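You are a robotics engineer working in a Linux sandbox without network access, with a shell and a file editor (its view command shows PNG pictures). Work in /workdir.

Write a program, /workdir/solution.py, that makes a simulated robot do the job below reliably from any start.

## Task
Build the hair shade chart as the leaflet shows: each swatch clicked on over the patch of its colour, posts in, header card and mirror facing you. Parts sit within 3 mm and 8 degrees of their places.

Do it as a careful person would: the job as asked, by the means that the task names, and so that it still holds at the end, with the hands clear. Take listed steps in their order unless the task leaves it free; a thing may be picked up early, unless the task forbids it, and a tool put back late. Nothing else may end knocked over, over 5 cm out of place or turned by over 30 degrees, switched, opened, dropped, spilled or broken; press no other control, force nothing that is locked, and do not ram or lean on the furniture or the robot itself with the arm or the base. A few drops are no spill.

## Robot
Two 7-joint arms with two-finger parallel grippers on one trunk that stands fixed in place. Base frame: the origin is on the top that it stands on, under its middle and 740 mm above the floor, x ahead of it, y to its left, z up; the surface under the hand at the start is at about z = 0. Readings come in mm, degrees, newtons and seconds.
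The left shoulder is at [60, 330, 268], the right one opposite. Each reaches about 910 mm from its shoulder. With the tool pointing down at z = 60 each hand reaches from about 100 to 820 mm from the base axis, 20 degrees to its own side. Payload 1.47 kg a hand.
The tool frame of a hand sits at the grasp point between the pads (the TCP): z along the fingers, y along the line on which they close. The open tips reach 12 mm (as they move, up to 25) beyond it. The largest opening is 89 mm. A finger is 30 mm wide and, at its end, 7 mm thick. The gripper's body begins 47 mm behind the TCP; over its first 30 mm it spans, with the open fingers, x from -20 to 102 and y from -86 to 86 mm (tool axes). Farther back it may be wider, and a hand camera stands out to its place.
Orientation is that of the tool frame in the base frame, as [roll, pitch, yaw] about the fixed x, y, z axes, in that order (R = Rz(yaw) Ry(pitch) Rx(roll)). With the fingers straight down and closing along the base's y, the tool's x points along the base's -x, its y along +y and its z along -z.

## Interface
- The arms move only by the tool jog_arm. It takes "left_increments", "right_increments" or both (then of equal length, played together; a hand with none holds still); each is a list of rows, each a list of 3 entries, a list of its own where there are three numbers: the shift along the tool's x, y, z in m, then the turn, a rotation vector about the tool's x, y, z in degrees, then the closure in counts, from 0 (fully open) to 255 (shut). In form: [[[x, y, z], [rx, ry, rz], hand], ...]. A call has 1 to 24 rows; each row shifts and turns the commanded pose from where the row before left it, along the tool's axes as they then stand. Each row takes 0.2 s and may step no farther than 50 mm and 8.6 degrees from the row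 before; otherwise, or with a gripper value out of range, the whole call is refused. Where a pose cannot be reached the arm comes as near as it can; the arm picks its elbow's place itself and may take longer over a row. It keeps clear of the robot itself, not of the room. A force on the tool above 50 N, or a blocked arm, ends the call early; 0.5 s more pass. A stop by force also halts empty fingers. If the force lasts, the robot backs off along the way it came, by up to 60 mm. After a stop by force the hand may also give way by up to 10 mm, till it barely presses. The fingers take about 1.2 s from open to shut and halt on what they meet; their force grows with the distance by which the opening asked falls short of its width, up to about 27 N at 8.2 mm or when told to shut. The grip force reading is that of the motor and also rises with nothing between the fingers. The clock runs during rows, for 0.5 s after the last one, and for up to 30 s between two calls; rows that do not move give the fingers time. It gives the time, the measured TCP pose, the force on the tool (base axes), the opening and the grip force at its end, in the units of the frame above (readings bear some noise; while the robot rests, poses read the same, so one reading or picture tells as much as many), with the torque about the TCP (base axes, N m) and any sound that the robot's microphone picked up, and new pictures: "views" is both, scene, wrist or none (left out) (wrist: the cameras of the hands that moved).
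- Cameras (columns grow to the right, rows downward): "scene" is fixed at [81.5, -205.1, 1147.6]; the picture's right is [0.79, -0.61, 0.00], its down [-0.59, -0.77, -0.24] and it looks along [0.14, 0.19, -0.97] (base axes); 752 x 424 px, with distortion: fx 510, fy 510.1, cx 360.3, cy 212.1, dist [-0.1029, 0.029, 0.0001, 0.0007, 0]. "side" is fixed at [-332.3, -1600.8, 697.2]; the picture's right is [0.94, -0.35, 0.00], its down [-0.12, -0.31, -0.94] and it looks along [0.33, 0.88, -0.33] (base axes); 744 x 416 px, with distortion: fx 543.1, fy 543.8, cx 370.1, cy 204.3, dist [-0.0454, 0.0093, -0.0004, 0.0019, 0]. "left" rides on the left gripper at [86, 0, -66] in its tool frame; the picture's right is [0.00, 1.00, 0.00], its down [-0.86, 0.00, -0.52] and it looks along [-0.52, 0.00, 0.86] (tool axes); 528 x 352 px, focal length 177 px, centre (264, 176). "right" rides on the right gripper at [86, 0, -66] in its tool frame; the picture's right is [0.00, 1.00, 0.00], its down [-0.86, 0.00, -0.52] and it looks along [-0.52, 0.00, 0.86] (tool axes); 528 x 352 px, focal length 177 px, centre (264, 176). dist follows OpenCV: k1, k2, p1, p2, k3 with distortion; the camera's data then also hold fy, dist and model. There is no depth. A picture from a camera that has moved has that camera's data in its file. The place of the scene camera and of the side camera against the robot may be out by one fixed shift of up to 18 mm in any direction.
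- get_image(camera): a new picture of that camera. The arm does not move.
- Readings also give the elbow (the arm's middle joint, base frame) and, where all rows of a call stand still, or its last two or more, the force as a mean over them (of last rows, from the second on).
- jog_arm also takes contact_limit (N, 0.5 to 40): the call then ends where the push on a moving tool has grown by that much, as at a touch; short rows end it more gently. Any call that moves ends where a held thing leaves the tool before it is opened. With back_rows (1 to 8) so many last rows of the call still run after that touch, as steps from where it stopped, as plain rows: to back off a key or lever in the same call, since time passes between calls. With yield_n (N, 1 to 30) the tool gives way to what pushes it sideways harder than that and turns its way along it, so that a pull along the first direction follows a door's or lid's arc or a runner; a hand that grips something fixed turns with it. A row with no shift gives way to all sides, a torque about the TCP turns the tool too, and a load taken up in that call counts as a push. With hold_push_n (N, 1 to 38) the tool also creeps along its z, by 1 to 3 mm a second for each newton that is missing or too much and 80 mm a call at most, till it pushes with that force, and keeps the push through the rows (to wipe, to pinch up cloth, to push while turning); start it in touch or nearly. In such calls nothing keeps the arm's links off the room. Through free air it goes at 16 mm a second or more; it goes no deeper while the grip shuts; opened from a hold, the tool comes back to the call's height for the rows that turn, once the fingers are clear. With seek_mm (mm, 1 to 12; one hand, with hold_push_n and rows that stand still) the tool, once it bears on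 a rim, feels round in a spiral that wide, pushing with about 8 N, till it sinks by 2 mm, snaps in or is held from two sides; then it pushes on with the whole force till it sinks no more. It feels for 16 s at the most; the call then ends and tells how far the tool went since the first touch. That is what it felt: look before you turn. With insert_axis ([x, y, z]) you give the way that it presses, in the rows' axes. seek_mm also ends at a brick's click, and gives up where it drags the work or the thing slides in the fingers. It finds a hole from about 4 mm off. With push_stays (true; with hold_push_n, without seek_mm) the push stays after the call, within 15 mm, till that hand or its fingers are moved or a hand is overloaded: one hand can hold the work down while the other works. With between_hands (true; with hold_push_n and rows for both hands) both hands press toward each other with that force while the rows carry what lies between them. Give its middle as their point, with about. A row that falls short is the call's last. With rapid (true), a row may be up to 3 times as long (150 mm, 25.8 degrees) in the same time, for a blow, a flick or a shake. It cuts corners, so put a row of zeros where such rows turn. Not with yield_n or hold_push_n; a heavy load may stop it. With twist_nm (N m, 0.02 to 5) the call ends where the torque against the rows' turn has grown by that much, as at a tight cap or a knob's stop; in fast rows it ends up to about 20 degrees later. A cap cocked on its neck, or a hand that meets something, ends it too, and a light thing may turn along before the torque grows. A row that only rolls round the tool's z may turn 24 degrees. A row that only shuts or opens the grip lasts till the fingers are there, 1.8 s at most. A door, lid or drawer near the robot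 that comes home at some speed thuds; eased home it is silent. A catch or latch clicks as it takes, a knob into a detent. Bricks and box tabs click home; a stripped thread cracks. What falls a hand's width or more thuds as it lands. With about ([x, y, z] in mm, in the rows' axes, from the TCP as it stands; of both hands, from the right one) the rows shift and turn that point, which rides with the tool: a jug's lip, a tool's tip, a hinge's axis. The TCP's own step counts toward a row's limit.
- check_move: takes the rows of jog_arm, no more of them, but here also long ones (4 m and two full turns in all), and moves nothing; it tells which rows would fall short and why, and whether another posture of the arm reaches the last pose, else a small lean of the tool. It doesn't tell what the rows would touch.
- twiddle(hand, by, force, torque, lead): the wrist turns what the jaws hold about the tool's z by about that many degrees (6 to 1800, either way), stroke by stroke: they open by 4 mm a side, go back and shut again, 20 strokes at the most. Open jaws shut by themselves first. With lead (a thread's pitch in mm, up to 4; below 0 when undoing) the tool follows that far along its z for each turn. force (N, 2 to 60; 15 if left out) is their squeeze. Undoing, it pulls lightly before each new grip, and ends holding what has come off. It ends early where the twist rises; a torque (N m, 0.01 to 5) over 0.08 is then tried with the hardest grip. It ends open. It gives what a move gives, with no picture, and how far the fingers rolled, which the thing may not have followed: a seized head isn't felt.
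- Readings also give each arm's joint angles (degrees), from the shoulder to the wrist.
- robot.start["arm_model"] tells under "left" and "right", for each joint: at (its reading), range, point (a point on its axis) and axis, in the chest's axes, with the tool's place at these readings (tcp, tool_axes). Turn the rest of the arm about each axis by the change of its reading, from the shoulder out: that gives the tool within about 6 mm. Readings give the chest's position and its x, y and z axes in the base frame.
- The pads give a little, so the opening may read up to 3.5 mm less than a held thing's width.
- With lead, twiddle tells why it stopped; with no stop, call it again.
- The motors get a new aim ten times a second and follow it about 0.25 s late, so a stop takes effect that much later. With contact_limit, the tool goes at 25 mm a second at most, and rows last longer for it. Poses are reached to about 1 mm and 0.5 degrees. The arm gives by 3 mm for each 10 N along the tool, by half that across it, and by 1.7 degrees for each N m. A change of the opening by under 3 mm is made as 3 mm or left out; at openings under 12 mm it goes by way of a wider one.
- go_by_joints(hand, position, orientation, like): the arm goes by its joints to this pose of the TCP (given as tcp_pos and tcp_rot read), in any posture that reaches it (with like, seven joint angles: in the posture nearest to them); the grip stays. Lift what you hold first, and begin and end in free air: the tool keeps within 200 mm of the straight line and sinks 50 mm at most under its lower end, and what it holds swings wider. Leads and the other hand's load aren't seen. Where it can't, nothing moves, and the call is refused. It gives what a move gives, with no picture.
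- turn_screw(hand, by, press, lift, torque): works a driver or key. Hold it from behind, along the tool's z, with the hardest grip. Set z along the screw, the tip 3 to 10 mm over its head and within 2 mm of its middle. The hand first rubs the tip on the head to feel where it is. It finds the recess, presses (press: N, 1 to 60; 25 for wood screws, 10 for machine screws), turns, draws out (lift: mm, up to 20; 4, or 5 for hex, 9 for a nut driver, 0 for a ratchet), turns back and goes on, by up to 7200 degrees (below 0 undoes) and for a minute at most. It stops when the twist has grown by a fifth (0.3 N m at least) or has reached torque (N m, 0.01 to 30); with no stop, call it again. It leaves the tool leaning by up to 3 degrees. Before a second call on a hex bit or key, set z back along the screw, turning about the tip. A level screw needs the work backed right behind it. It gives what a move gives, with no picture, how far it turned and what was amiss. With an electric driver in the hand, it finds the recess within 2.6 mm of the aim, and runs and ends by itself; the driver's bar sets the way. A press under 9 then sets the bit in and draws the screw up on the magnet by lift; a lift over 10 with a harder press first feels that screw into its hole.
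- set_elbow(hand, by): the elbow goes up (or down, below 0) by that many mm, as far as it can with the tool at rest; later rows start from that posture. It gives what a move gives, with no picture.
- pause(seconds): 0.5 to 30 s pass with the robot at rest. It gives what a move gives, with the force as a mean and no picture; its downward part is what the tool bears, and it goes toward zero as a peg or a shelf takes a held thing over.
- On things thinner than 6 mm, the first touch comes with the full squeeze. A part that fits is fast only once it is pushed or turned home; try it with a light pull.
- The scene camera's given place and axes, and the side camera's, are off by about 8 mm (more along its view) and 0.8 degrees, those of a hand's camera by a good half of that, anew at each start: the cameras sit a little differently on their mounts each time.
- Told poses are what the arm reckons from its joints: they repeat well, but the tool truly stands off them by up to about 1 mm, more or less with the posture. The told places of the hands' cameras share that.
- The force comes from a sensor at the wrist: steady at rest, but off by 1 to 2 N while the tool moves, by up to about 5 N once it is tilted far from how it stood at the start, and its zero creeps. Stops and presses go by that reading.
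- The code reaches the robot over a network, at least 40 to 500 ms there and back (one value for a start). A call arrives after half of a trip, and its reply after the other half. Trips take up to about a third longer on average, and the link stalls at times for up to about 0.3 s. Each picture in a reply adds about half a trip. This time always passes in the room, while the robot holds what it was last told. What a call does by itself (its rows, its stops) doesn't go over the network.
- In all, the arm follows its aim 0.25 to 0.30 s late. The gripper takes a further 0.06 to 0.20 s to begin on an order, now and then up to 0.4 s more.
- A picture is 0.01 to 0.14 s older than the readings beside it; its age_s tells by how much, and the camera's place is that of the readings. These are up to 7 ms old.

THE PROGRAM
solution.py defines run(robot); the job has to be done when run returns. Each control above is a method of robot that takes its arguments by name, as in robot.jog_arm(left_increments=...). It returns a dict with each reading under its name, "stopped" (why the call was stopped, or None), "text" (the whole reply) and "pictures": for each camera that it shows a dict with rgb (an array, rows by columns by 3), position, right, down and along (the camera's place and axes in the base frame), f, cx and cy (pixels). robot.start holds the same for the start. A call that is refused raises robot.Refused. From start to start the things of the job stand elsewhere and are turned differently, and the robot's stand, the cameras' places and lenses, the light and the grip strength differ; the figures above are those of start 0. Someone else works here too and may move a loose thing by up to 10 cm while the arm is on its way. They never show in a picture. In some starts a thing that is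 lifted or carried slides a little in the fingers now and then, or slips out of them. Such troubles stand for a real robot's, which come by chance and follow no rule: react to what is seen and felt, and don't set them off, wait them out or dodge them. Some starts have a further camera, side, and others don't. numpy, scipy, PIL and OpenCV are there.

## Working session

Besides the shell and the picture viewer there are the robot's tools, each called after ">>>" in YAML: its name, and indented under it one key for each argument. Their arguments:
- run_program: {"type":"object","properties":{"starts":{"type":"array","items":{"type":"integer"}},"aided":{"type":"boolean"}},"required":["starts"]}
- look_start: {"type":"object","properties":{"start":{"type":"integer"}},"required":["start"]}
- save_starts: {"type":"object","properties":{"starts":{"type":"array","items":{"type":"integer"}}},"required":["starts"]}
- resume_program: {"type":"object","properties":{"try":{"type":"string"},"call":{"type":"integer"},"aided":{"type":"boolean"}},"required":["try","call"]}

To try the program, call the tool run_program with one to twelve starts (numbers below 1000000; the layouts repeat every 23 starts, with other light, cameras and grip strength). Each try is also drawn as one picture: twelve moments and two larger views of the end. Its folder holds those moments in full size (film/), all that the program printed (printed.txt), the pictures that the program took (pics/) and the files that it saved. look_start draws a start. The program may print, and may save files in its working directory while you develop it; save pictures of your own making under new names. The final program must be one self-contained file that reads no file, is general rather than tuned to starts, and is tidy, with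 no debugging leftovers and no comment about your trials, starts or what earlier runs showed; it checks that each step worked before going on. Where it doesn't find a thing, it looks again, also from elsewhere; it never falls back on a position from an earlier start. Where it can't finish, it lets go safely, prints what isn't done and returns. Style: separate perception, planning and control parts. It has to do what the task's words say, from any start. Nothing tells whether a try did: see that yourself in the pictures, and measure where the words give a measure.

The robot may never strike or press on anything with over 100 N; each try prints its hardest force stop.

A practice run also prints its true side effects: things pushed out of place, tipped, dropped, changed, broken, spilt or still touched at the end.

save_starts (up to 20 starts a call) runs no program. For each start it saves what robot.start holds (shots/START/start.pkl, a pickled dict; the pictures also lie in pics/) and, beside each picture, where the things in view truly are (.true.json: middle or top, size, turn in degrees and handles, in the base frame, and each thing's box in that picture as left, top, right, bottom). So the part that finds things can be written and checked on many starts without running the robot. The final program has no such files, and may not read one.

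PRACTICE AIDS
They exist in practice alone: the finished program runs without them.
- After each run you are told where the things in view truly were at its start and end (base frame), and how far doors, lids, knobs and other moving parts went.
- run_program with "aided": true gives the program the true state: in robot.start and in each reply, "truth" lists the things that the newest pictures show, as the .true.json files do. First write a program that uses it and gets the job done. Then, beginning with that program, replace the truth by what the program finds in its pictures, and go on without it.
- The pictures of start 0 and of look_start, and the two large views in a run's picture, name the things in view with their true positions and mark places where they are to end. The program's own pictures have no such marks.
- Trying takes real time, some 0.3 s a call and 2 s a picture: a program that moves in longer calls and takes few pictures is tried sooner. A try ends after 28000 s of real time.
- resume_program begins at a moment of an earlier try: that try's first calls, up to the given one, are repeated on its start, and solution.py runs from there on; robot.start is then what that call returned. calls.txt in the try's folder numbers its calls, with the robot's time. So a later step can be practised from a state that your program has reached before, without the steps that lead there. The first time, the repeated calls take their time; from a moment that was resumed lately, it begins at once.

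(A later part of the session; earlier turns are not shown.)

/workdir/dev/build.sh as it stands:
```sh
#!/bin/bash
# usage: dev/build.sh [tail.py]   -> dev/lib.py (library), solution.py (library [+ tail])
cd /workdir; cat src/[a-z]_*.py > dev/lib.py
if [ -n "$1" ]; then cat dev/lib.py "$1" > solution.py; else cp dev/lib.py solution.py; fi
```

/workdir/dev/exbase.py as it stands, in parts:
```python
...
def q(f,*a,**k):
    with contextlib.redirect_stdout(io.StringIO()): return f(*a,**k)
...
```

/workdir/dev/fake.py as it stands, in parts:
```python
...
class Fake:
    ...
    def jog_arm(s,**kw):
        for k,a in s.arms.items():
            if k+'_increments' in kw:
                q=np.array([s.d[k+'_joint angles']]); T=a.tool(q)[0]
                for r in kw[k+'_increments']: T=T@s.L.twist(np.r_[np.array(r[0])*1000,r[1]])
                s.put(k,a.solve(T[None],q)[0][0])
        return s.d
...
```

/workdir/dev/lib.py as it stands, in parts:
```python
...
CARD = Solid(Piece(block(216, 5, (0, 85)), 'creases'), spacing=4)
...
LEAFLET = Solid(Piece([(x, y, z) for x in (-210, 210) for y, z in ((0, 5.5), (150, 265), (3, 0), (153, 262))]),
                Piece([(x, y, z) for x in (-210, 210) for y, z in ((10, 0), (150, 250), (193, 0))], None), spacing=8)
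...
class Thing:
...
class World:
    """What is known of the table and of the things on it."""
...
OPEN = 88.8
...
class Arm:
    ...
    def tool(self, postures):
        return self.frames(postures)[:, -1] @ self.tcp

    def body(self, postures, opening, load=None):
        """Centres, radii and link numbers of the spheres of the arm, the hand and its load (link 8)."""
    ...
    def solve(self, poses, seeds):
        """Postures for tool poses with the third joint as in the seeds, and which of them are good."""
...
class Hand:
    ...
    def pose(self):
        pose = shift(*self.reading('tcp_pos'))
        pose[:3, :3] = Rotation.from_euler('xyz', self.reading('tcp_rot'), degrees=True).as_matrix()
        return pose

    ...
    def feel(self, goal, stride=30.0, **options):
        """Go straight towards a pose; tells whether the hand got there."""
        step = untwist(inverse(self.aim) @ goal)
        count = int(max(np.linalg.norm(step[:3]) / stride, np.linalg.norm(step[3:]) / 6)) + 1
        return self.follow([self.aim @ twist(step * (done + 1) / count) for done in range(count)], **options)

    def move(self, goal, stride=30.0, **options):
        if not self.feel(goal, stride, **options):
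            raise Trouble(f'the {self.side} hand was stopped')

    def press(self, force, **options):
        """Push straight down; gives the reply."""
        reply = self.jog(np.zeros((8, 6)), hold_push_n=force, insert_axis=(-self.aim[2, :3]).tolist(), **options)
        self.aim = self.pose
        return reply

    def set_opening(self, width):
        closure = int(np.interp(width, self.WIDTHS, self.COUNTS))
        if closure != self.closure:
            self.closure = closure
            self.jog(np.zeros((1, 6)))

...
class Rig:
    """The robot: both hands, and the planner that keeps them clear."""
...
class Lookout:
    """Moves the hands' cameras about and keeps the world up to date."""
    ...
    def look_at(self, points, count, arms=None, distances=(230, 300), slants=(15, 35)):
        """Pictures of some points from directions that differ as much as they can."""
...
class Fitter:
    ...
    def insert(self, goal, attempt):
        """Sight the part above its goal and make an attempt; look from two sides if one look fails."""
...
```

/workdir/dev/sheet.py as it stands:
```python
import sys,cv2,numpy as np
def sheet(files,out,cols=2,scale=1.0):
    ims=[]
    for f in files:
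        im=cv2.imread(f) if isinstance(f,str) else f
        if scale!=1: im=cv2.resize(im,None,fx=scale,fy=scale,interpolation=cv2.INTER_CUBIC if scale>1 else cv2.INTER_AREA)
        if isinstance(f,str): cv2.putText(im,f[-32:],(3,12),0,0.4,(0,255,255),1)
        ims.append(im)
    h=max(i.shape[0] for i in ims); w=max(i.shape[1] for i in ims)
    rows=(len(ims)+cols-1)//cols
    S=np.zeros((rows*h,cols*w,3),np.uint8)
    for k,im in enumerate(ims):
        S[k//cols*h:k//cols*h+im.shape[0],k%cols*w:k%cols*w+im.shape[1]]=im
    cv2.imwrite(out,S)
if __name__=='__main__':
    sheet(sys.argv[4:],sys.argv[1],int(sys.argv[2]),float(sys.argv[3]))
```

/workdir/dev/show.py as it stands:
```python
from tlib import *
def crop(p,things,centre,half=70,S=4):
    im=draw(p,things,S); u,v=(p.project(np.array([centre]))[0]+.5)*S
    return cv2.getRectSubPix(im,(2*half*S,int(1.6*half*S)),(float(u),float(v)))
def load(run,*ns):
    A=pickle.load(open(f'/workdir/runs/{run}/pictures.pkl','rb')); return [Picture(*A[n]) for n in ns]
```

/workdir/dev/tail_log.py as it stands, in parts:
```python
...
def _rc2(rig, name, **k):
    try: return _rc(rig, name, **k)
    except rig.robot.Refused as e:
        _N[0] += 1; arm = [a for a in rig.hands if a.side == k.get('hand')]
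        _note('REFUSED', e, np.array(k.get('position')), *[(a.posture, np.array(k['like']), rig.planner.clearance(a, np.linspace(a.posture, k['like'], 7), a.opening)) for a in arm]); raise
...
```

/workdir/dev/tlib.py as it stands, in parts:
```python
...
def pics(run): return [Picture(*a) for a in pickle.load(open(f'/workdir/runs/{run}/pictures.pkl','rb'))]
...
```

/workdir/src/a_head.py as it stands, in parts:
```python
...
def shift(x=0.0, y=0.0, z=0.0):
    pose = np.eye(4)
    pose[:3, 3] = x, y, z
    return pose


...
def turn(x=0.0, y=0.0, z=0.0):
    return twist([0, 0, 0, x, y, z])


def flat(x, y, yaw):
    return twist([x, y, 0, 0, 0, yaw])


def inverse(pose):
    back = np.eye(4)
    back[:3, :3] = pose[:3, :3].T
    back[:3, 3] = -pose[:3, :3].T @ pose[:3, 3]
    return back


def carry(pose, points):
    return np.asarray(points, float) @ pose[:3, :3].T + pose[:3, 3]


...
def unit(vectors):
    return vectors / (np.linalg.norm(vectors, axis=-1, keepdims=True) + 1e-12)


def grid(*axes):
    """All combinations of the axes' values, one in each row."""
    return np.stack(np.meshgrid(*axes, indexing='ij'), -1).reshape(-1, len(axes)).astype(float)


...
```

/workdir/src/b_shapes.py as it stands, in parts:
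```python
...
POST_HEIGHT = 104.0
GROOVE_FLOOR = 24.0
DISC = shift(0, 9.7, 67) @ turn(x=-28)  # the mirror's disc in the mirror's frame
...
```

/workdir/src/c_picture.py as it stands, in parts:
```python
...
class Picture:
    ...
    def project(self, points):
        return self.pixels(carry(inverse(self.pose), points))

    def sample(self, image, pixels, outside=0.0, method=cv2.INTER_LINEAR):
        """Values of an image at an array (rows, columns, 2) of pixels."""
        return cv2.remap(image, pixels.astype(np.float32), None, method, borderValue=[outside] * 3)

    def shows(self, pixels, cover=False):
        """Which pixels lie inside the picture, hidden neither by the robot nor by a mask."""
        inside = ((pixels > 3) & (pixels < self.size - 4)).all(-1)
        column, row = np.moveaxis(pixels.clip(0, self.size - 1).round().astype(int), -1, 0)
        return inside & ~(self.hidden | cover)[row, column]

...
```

View /workdir/v/a.png

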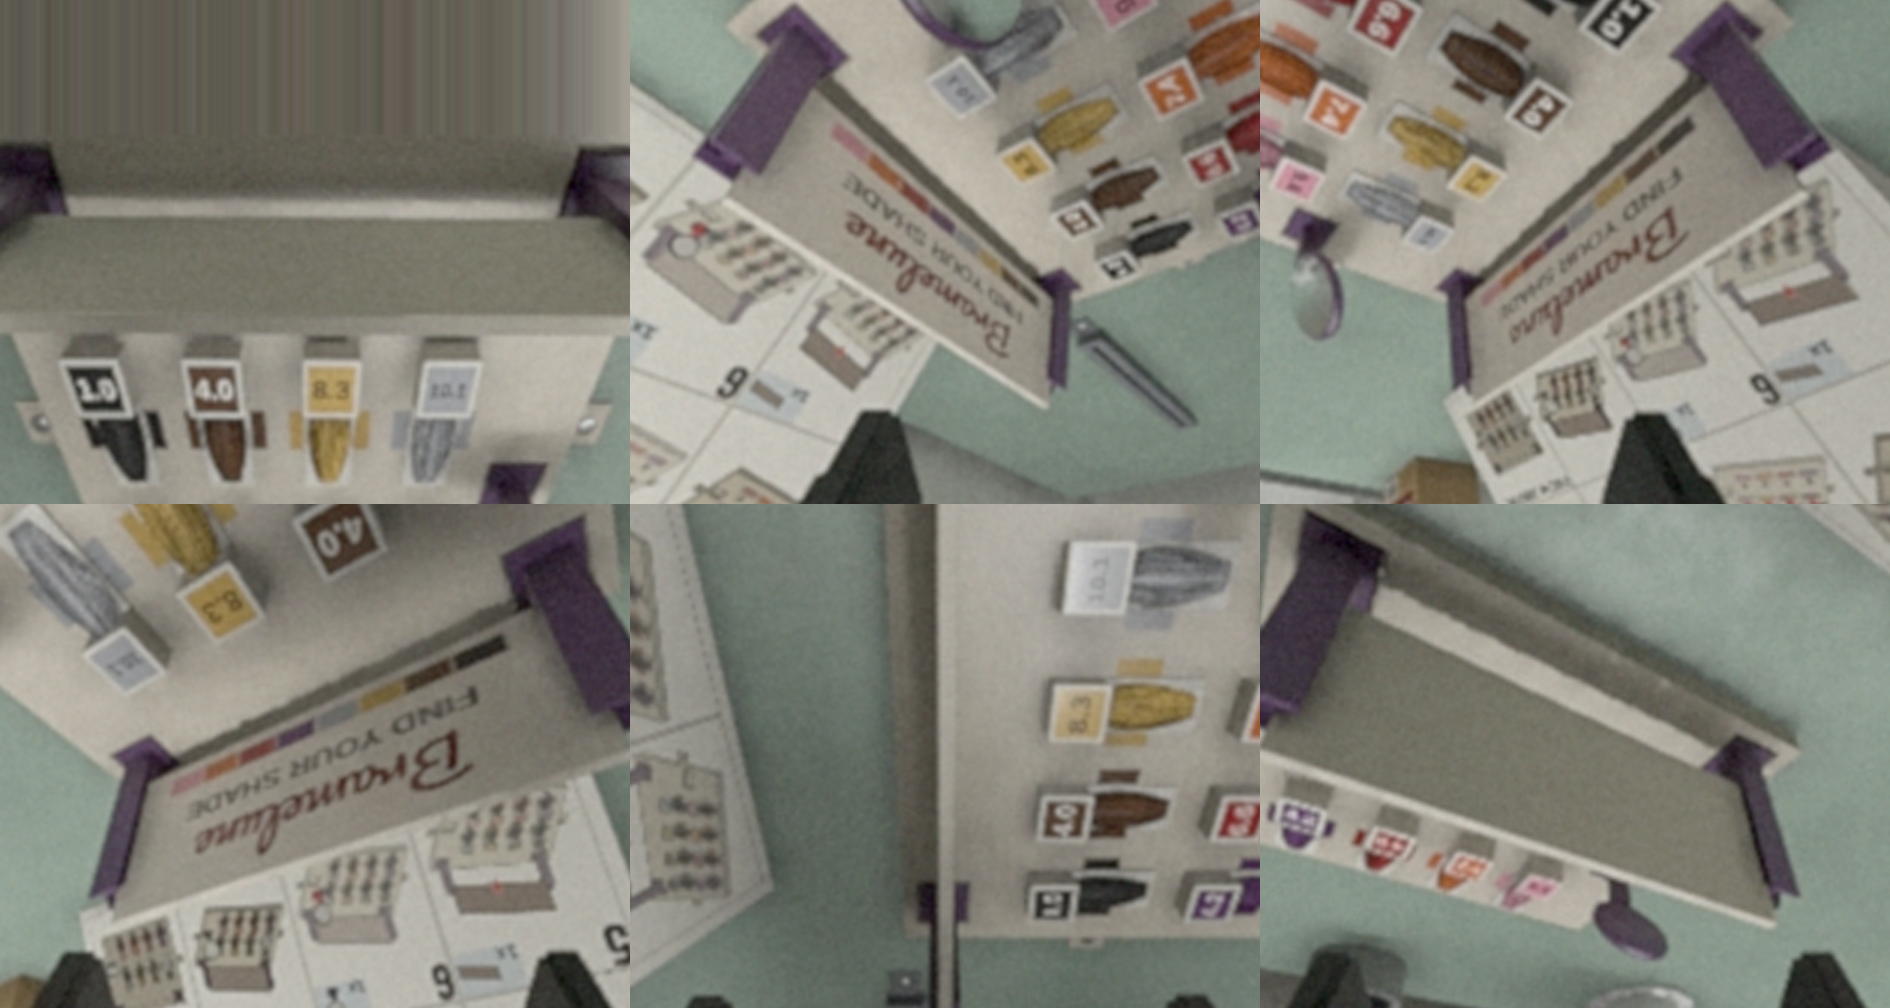

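```bash
cd /workdir; python - <<'EOF'
import sys; sys.path.insert(0,'dev')
from show import *
P=pics('017_start1')
b=flat(336.5,-10,-90)
# rectified views of the inner and outer groove faces of the posts
ims=[]
def rect(p,T,w,h,s=5):
    u,v=np.meshgrid(np.arange(-w/2,w/2,1/s),np.arange(h,-8,-1/s))
    pts=np.dstack([u,0*u,v]); px=p.project(carry(T,pts)); im=p.sample(p.rgb,px,method=cv2.INTER_CUBIC)
    im=((im[:,:,::-1].clip(0,255)/255)**.5*255).astype(np.uint8).copy()
    for z in (12,24,36): cv2.line(im,(0,int((h-z)*s)),(20,int((h-z)*s)),(0,255,255))
    return im
cands=[]
for n,p in enumerate(P[:64]):
    for T in (flat(398,-362,-40),flat(488,-67,-31)):
        for a in (90,-90):
            F=T@turn(z=a)@shift(y=-10); e=carry(inverse(F),p.eye)-[0,0,30]
            if p.shows(p.project(carry(F,[(0,0,0),(0,0,60)]))).all() and n<55: cands.append((-unit(e)[1]/np.linalg.norm(e)*(1-abs(unit(e)[0]))**2,n,F))
cands.sort(key=lambda c:-c[0])
top=np.hstack([rect(P[n],F,44,112) for _,n,F in cands[:8]])
L=flat(646,-108,-89)@shift(y=-96)@shift(z=5.5)@turn(x=-30)
best=max(P[70:],key=lambda p:p.shows(p.project(carry(L,grid(np.linspace(0,200,9),[0],np.linspace(10,130,7))))).mean()/np.linalg.norm(p.eye-carry(L,(100,0,70))))
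u,v=np.meshgrid(np.arange(-20,215,235/top.shape[1]),np.arange(120,10,-235/top.shape[1]))
im=best.sample(best.rgb,best.project(carry(L,np.dstack([u,0*u,v]))),method=cv2.INTER_CUBIC)[:,:top.shape[1],::-1].clip(0,255).astype(np.uint8)
cv2.imwrite('v/a.png',np.vstack([top,im]))
EOF
```

```text
(no output)
```

View /workdir/v/a.png

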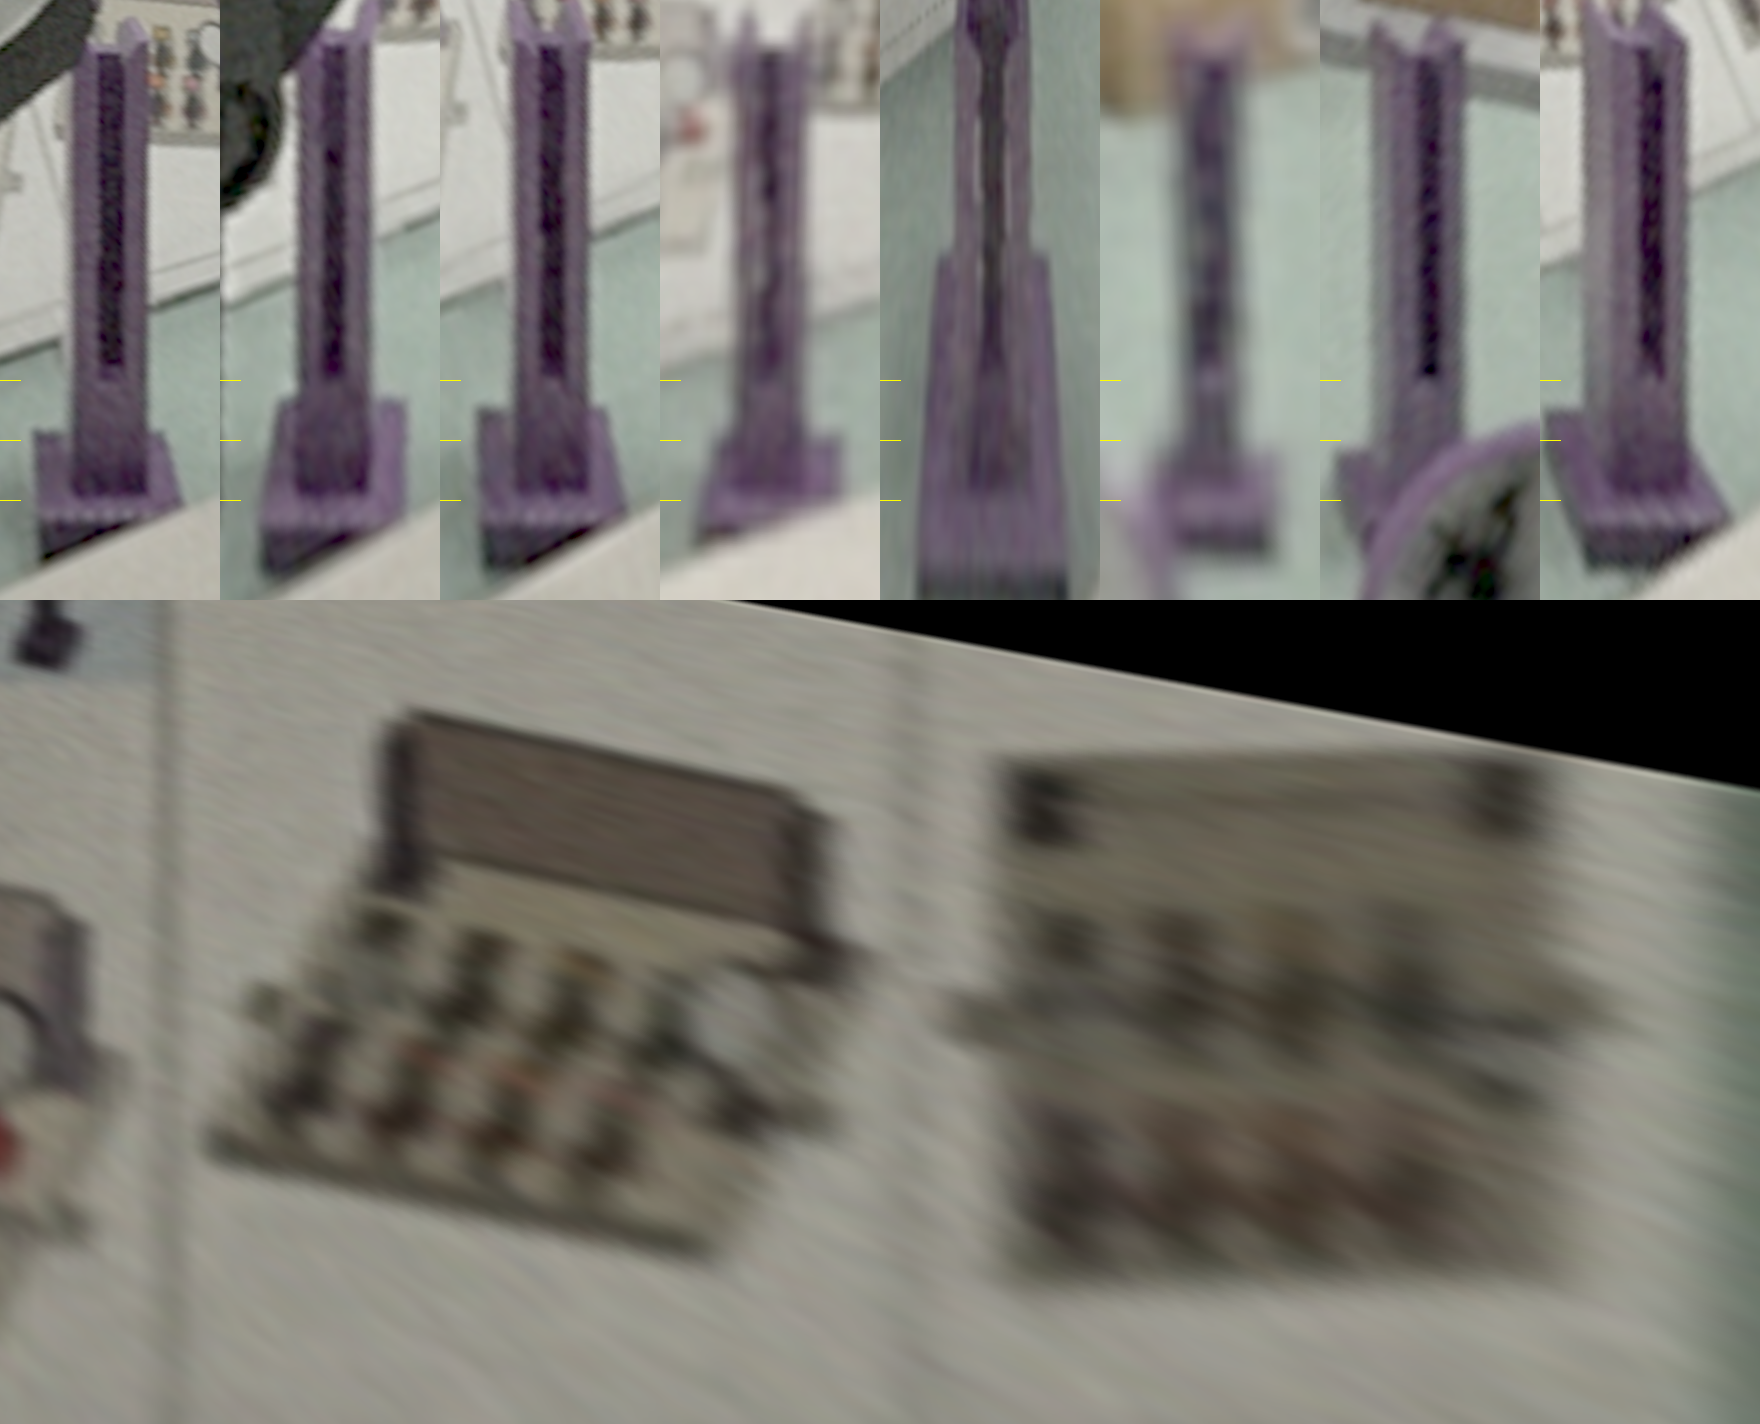

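```bash
cd /workdir; cat > dev/tail_x.py <<'EOF'

def run(robot):
    import pickle
    np.set_printoptions(suppress=True, precision=1, linewidth=200)
    world=World(); rig=Rig(robot,world); pl=rig.planner
    world.outline=np.array([(-100,-700),(780,-700),(780,700),(-100,700)],float); world.table_sides=world.walls=ConvexHull(world.outline*1.3).equations
    L=flat(646,-108,-89)@shift(y=-96)
    world.things=[Thing('l',LEAFLET,L),Thing('c',CARD,flat(437,-10,-90)@shift(z=42))]; world.floor=100
    l,r=rig.hands.values(); r.closure=0; l.closure=255
    l.feel(shift(z=-35)@l.aim,stride=3,contact_limit=3); print(l.pose[:3,3])
    rep=l.press(28); print(l.pose[:3,3],rep['left_force'],rep.get('heard'))
    l.move(shift(z=100)@l.aim); l.set_opening(OPEN)
    out=[]
    lo=Lookout(rig,world)
    F=L@shift(z=5.5)@turn(x=-30)
    for p in lo.look_at(carry(F,grid((30,190),[0],(20,110))),2,distances=(230,260),slants=(30,45,55)): out.append(p)
    pickle.dump((F,out),open('x.pkl','wb')) if 0 else None
    for k,p in enumerate(out):
        u,v=np.meshgrid(np.arange(-10,215,.25),np.arange(125,10,-.25))
        cv2.imwrite(f'leaf{k}.png',p.sample(p.rgb,p.project(carry(F,np.dstack([u,0*u,v]))),method=cv2.INTER_CUBIC)[:,:,::-1].clip(0,255).astype(np.uint8))
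_run=run
def run(robot):
    rep=robot.jog_arm(left_increments=[[[0,0,0],[0,0,0],255]]); robot.start.update({k:v for k,v in rep.items() if k!='pictures'})
    _run(robot)
EOF
grep -n "^ *30[5-9]" runs/017_start1/calls.txt | cut -c1-120; dev/build.sh dev/tail_x.py
```

```text
305:305 611.1 s get_image
306:306 613.4 s go_by_joints
307:307 615.4 s go_by_joints
308:308 617.1 s jog_arm
309:309 620.4 s go_by_joints
```

>>> resume_program:
  try: "017_start1"
  call: 308

```text
start 1: the program crashed; ended at 636 s after 4 calls; force stops 0; side effects: none; picture: runs/018_start1/film.png
truly, at the start (base frame, mm): grooved post middle [398.0, -362.0, 52.0], turned -40.0 degrees; grooved post middle [488.0, -67.0, 52.0], turned -31.0 degrees; header card middle [465.0, 310.0, 47.0], turned -90.0 degrees; small mirror middle [278.0, -234.0, 47.0], turned -146.0 degrees; black hair swatch middle [398.0, -237.0, 9.0], turned -144.0 degrees; brown hair swatch middle [151.0, 162.0, 9.0], turned 20.0 degrees; gold hair swatch middle [396.0, -559.0, 9.0], turned 97.0 degrees; silver hair swatch middle [387.0, 208.0, 9.0], turned 53.0 degrees; purple hair swatch middle [142.0, -176.0, 9.0], turned -10.0 degrees; red hair swatch middle [402.0, 365.0, 9.0], turned 22.0 degrees; orange hair swatch middle [138.0, -60.0, 9.0], turned -124.0 degrees; pink hair swatch middle [155.0, -273.0, 9.0], turned -101.0 degrees; leaflet middle [646.0, -108.0, 133.0], turned -89.0 degrees; sealed tint gloves carton middle [680.0, -550.0, 45.0], turned -82.0 degrees
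truly, at the end (base frame, mm): grooved post middle [438.0, -122.0, 58.0], turned 90.0 degrees; grooved post middle [438.0, 102.0, 58.0], turned 90.0 degrees; header card middle [437.0, -10.0, 84.0], turned -90.0 degrees; small mirror middle [278.0, -234.0, 47.0], turned -146.0 degrees; black hair swatch middle [350.0, 90.0, 27.0], turned -90.0 degrees; brown hair swatch middle [350.0, 36.0, 27.0], turned -91.0 degrees; gold hair swatch middle [351.0, -18.0, 27.0], turned -91.0 degrees; silver hair swatch middle [351.0, -72.0, 27.0], turned -90.0 degrees; purple hair swatch middle [258.0, 90.0, 27.0], turned -90.0 degrees; red hair swatch middle [258.0, 36.0, 27.0], turned -91.0 degrees; orange hair swatch middle [259.0, -18.0, 27.0], turned -90.0 degrees; pink hair swatch middle [259.0, -72.0, 27.0], turned -90.0 degrees; leaflet middle [646.0, -108.0, 133.0], turned -89.0 degrees
[436.7  -9.5 150.4]
[442.4 -10.5 150.3] [-2.1, 6.6, 27.5] None
Traceback (most recent call last):
  File "solution.py", line 1734, in run
    _run(robot)
    ~~~~^^^^^^^
  File "solution.py", line 1722, in run
    l.move(shift(z=100)@l.aim); l.set_opening(OPEN)
    ~~~~~~^^^^^^^^^^^^^^^^^^^^
  File "solution.py", line 1223, in move
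    raise Trouble(f'the {self.side} hand was stopped')
<run_path>.Trouble: the left hand was stopped
```

```bash
cd /workdir; sed -i 's/GROOVE_FLOOR = 24.0/GROOVE_FLOOR = 35.5/' src/b_shapes.py; sed -i 's/        _N\[0\] += 1; arm = \[a/        arm = [a/' dev/tail_log.py; sed -n 14,26p runs/017_start17/log.txt | cut -c1-330; sed -n 40,50p runs/017_start17/log.txt | cut -c1-330;  sed -n 88,100p runs/017_start17/log.txt | cut -c1-330; sed -n 150,172p runs/017_start1/log.txt | cut -c1-330
```

```text
  #14 26s go r [ 581.6 -149.8  336.3] F [ 0.7 -0.4 -0.3] T [0.07, 0.09, 0.02] w 88.8    
  #15 picture 8 right [ 651.5 -149.9  420.1]
  #16 30s go l [279.9 456.4 630.1] F [ 0.3  0.  -0.3] T [0.02, 0.0, 0.02] w 88.8    
REFUSED it found no way there; nothing moved [131.2 300.  336.2] (array([17.7,  4.1,  3.2, 97.9, -5.4, 65.7, 22.7]), array([ 88.7,  37.3,   0. ,  47.9, -13.1,  94.5,  87.7]), array([31.2, 36.1, 39.1, 40.1, 38.8, 35.3, -4.5]))
  #18 33s go r [439.6 139.1 345.9] F [ 0.5 -0.5  0. ] T [0.08, 0.08, 0.03] w 88.8    
REFUSED it found no way there; nothing moved [131.2 300.  336.2] (array([52.1, 20.5,  3. , 73.1, -9.8, 79.9, 55.2]), array([ 88.7,  37.3,   0. ,  47.9, -13.1,  94.5,  87.7]), array([40.7, 40.3, 39.3, 37.6, 35.5, 33.1, -4.5]))
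  #20 34s go r [301.1 242.2 342.8] F [ 0.8 -0.4  0. ] T [0.09, 0.13, 0.02] w 88.8    
REFUSED it found no way there; nothing moved [131.2 300.  336.2] (array([ 69.7,  28.9,   2.7,  60.4, -12.1,  87.4,  71.9]), array([ 88.7,  37.3,   0. ,  47.9, -13.1,  94.5,  87.7]), array([37.8, 36.7, 35.6, 34.4, 33.1, 21.2, -4.6]))
  #22 41s jo r [144.  297.6 337.4] F [ 0.8 -0.4 -0.1] T [0.07, 0.11, 0.03] w 88.8    {'right hand out of reach, approached as far as the arm can': 'row 22 (row 22: the arm would meet the other arm; short by 4.0 mm and 0.0 degrees)'}
TROUBLE the right arm was stopped on its way
  #23 42s go l [280.  456.5 630. ] F [ 0.1 -0.1 -0.3] T [0.03, -0.02, 0.02] w 88.8    
  #24 45s go r [142.   54.9 396. ] F [0.  0.1 0. ] T [-0.02, 0.0, 0.01] w 88.8    
  #25 48s go r [119.3   0.1 336.9] F [-0.6  0.6  0.2] T [-0.09, -0.11, 0.03] w 88.8    
  #39 picture 13 left [649.9 298.4 420.8]
  #40 78s go r [ 281.2 -456.2  630.1] F [ 1.9 -1.6 -0.8] T [0.2, 0.19, 0.06] w 88.8    
REFUSED it found no way there; nothing moved [ 118.8 -150.   336.2] (array([  7. ,  -2.2,  -3.1, 105.5,  -1. ,  63.6,   4.4]), array([  76.8,    2.9,    0. ,   96. ,   12.8,   84.2, -104.9]), array([30.4, 28. , 27.2, 27.7, 27.1, 27.7, 17. ]))
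  #42 81s go l [429.5 -11.5 332.7] F [ 0.2 -0.3 -0.3] T [0.05, 0.02, -0.01] w 88.8  [-17.   0.  17.  -0.  -0.   0.   0.]  
REFUSED it found no way there; nothing moved [ 118.8 -150.   336.2] (array([ 25.2,   0.4,  15.2, 100.7,   5.7,  74. , -50.1]), array([  76.8,    2.9,    0. ,   96. ,   12.8,   84.2, -104.9]), array([28. , 27.6, 27.3, 27.4, 27.9, 28.8, 17. ]))
  #44 83s go l [ 285.4 -108.3  333.5] F [ 0.  -0.2 -0.1] T [0.02, 0.01, -0.02] w 88.8  [-17.   0.  17.   0.  -1.  -0.   0.]  
REFUSED it found no way there; nothing moved [ 118.8 -150.   336.2] (array([ 34.1,   1.7,  24.8,  98.5,   8.6,  78.9, -77.1]), array([  76.8,    2.9,    0. ,   96. ,   12.8,   84.2, -104.9]), array([27.8, 27.8, 28. , 28.3, 28.7, 29.4, 17. ]))
  #46 89s jo l [ 179.4 -141.2  334.9] F [ 0.2 -0.1 -0.3] T [0.04, 0.04, -0.02] w 88.8    
  #47 92s jo l [ 127.3 -149.4  336.1] F [ 0.3 -0.2 -0.4] T [0.05, 0.05, -0.02] w 88.8    {'left hand out of reach, approached as far as the arm can': 'row 12 (row 12: the arm would meet the other arm; short by 4.0 mm and 1.0 degrees)'}
TROUBLE the left arm was stopped on its way
REFUSED it found no way there; nothing moved [ 401.1 -526.2  395.4] (array([-30.9, -39.9,   0.4,  90. ,   0.4,  99.9,  -0.4]), array([-30., -15.,   0., 105.,   0.,  90.,   0.]), array([52.8, 53.1, 55.1, 58.3, 61.2, 65.3, 58.8]))
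  #77 153s jo l [222.8 135.4 630.2] F [ 0.5 -0.1 -0.3] T [0.01, 0.04, -0.03] w 41.7    
  #78 154s go r [ 400.8 -525.9  395.8] F [-0.1  0.2  0. ] T [-0.01, -0.02, 0.02] w 88.8    
  #79 157s go l [139.4 114.8 401.8] F [ 0.5  0.1 -0.1] T [0.0, 0.07, -0.01] w 41.7    
REFUSED it found no way there; nothing moved [  49.6 -192.7  147.4] (array([ 66. , -44.8,   1.9, 124.8,   1.4, 100.3,  63.6]), array([ 91.2,  15. ,   0. , 111.9,  -0. ,  53.2, 132.4]), array([ 66.4, 108.9, 152. ,  95. ,  39. , -11.8, -27.9]))
  #81 159s go l [130.7 -65.8 313.7] F [0.6 0.  0.1] T [0.0, 0.07, 0.0] w 41.7    
REFUSED it found no way there; nothing moved [  49.6 -192.7  147.4] (array([ 76.8, -14.9,   2.4, 118.3,   1.3,  76.7,  97.3]), array([ 91.2,  15. ,   0. , 111.9,  -0. ,  53.2, 132.4]), array([ 94.7,  67.8,  39.1,  12.6, -11.7, -21.9, -27.8]))
  #83 160s go l [  97.2 -140.   239.4] F [ 0.6  0.1 -0.4] T [-0.01, 0.09, -0.01] w 41.7    
REFUSED it found no way there; nothing moved [  49.6 -192.7  147.4] (array([ 77.4,   0.3,   7.8, 114.6,   0.6,  65.6, 114.6]), array([ 91.2,  15. ,   0. , 111.9,  -0. ,  53.2, 132.4]), array([ 12.3,  -1.2, -11.9, -17.9, -22. , -24.8, -27.9]))
  #85 162s jo l [  96.  -142.3  237.4] F [ 0.5  0.2 -0.2] T [-0.02, 0.06, 0.0] w 41.7    {'left hand out of reach, approached as far as the arm can': 'row 2 (row 2: the arm would meet the other arm; short by 5.0 mm and 0.0 degrees)'}
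TROUBLE the left arm was stopped on its way
SEARCH ['swatch for patch 1']
  #86 164s jo l [  96.1 -141.9  236.9] F [ 0.6  1.2 -0.8] T [-0.04, 0.09, 0.03] w 87.9    
REFUSED it found no way there; nothing moved [ 310.  -285.5  630.1] (array([-28.1, -15. ,  -1.5, 105. ,  -0.3,  90.1,   0.3]), array([ 10., -40.,   0.,  90.,   0., 100.,   0.]), array([ 55.5,  59.2,  68.1,  83.1, 101.6, 122.3, 144.6]))
  #110 248s jo l [-26.6  92.  630. ] F [ 0.2  0.2 -0.4] T [-0.06, 0.04, 0.0] w 41.6    
  #111 249s go r [ 310.2 -286.   630. ] F [ 0.8 -0.4 -0.5] T [0.06, 0.08, 0.04] w 34.6    
  #112 251s go r [ 310.2 -286.   630. ] F [ 0.7 -0.2 -0.5] T [0.03, 0.07, 0.03] w 34.6    
TROUBLE there is no clear way for the left arm
SEARCH ['swatch for patch 5']
  #113 253s jo r [ 310.2 -286.   629.9] F [ 0.8 -0.3 -0.3] T [0.04, 0.09, 0.03] w 89.0    
  #114 255s go r [ 201.8 -152.5  209.9] F [-0.2  0.   0.6] T [0.0, -0.06, 0.0] w 89.0    
  #115 picture 35 right [ 309.9 -151.4  242.4]
  #116 257s jo l [-26.6  91.9 629.9] F [ 0.1  0.3 -0.4] T [-0.07, 0.03, 0.0] w 89.0    
  #117 261s go r [ 401.1 -133.1  395.4] F [0.3 0.2 0. ] T [-0.03, 0.05, 0.0] w 89.0    
REFUSED it found no way there; nothing moved [  89.6 -152.9  210.2] (array([108.6, -40.2,   0.3,  90.2,   1. ,  99.9,  -0.7]), array([ 95.8,   5.1,   0. , 115.5, -24.4,  63.9, -72.5]), array([ 89.6,  56.5,  44.3,  45.3,  59. ,  18.2, -14.5]))
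  #119 263s go l [ 15.9 -95.2 449. ] F [ 0.4  0.1 -0.1] T [-0.03, 0.06, -0.02] w 89.0    
REFUSED it found no way there; nothing moved [  89.6 -152.9  210.2] (array([ 99.4, -17.5,   2.3, 102.8, -10.9,  82. , -37.5]), array([ 95.8,   5.1,   0. , 115.5, -24.4,  63.9, -72.5]), array([ 45.5,  54.6,  59.5,  38.1,  18.8,  -0.8, -14.5]))
  #121 265s go l [  53.4 -141.6  332.7] F [ 0.3  0.3 -0.4] T [-0.05, 0.03, -0.01] w 89.0    
REFUSED it found no way there; nothing moved [  89.6 -152.9  210.2] (array([ 97.3,  -6.1,   1.3, 109.1, -17.4,  73.1, -55.3]), array([ 95.8,   5.1,   0. , 115.5, -24.4,  63.9, -72.5]), array([ 38.3,  30.3,  18.7,   9.8,  -0.7,  -8.6, -14.5]))
  #123 269s jo l [  82.5 -153.4  234.4] F [ 0.1  0.4 -0.1] T [-0.07, 0.02, -0.01] w 89.0    {'left hand out of reach, approached as far as the arm can': 'row 15 (row 15: the arm would meet the other arm; short by 4.0 mm and 1.0 degrees)'}
TROUBLE the left arm was stopped on its way
  #124 273s go r [ 281.2 -201.9  629.7] F [ 0.2  0.3 -0.2] T [-0.02, 0.03, 0.0] w 89.0    
REFUSED it found no way there; nothing moved [  97.1 -124.8  210.2] (array([ 94.8,   2.7,   1.4, 114.4, -22.8,  65.6, -69.3]), array([  92.8,   -7.8,    0. ,  132.5,  -26.5,   48. , -100.6]), array([-4.1, -4.6, -3.6, -0.7,  4.3, 11.4, 20.3]))
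  #126 274s go l [  92.2 -140.6  222.7] F [ 0.4  0.3 -0.1] T [-0.04, 0.04, -0.02] w 89.0    
  #127 276s go l [  97.  -124.5  210. ] F [0.5 0.2 0. ] T [-0.03, 0.05, -0.02] w 89.0    
  #128 picture 36 left [  1.1 -71.1 241.1]
  #129 278s go r [ 310.4 -285.4  630.4] F [ 1.2 -0.6 -0.5] T [0.09, 0.12, 0.07] w 89.0    
```

```bash
cd /workdir; cat > /tmp/t.py <<'EOF'
import sys; sys.path.insert(0,'/workdir/dev')
from tlib import *
import lib
from fake import Fake
f=Fake(17,lib); w=World(); rig=Rig(f,w); pl=rig.planner
l,r=pl.arms
def show(a,q,p,o,qo):
    T=a.tool(np.array([q]))[0]; T[:3,3]=p; q=a.solve(T[None],np.array([q]))[0][0]
    C,R,L=a.body(q[None],OPEN); Co,Ro,Lo=o.body(np.array([qo]),OPEN)
    D=cdist(C[0],Co[0])-R[:,None]-Ro
    for k in np.argsort(D.ravel())[:5]:
        i,j=np.unravel_index(k,D.shape); print(round(D[i,j]),L[i],carry(inverse(T),C[0][i]).round(),R[i],Lo[j],Co[0][j].round(),Ro[j])
    print()
show(l,[50,2.9,26,96,12.8,84.2,-104.9],[127.3,-149.4,336.1],r,[-30.9,-39.9,.4,90,.4,99.9,-.4])
show(r,[88.7,37.3,0,47.9,-13.1,94.5,87.7],[144,297.6,337.4],l,[-30*l.sense*r.sense*1.,-40,0,90,0,100,0])
print(l.sense,r.sense,l.tool(np.array([[30,-40,0,90,0,100,0],[-30,-40,0,90,0,100,0]]))[:,:3,3])
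for a in (l,r):
    C,R,L=a.body(np.zeros((1,7)),OPEN); print(a.side,C[0][L==2].round().tolist())
EOF
python /tmp/t.py
```

```text
28 7 [ 15. -50.  12.] 1.0 2 [  74. -261.  296.] 50.0
30 7 [ 15. -50.  12.] 1.0 2 [  51. -255.  323.] 50.0
30 7 [  9. -50.  12.] 1.0 2 [  74. -261.  296.] 50.0
31 7 [ 13. -48.   7.] 3.5 2 [  74. -261.  296.] 50.0
31 7 [ 15. -45.  12.] 1.0 2 [  74. -261.  296.] 50.0

36 7 [-15. -45.  12.] 1.0 1 [ 62. 335. 268.] 52.0
36 7 [-15. -50.  12.] 1.0 1 [ 62. 335. 268.] 52.0
38 7 [-13. -48.   7.] 3.5 1 [ 62. 335. 268.] 52.0
40 7 [-13. -48.   3.] 3.5 1 [ 62. 335. 268.] 52.0
41 7 [ -9. -45.  12.] 1.0 1 [ 62. 335. 268.] 52.0

-1.0 1.0 [[279.69 203.47 630.13]
 [279.6  457.13 630.13]]
left [[60.0, 258.0, 268.0], [60.0, 264.0, 304.0], [60.0, 270.0, 340.0], [60.0, 295.0, 380.0], [60.0, 313.0, 405.0], [60.0, 330.0, 430.0]]
right [[60.0, -258.0, 268.0], [60.0, -264.0, 304.0], [60.0, -270.0, 340.0], [60.0, -295.0, 380.0], [60.0, -312.0, 405.0], [60.0, -330.0, 430.0]]
```

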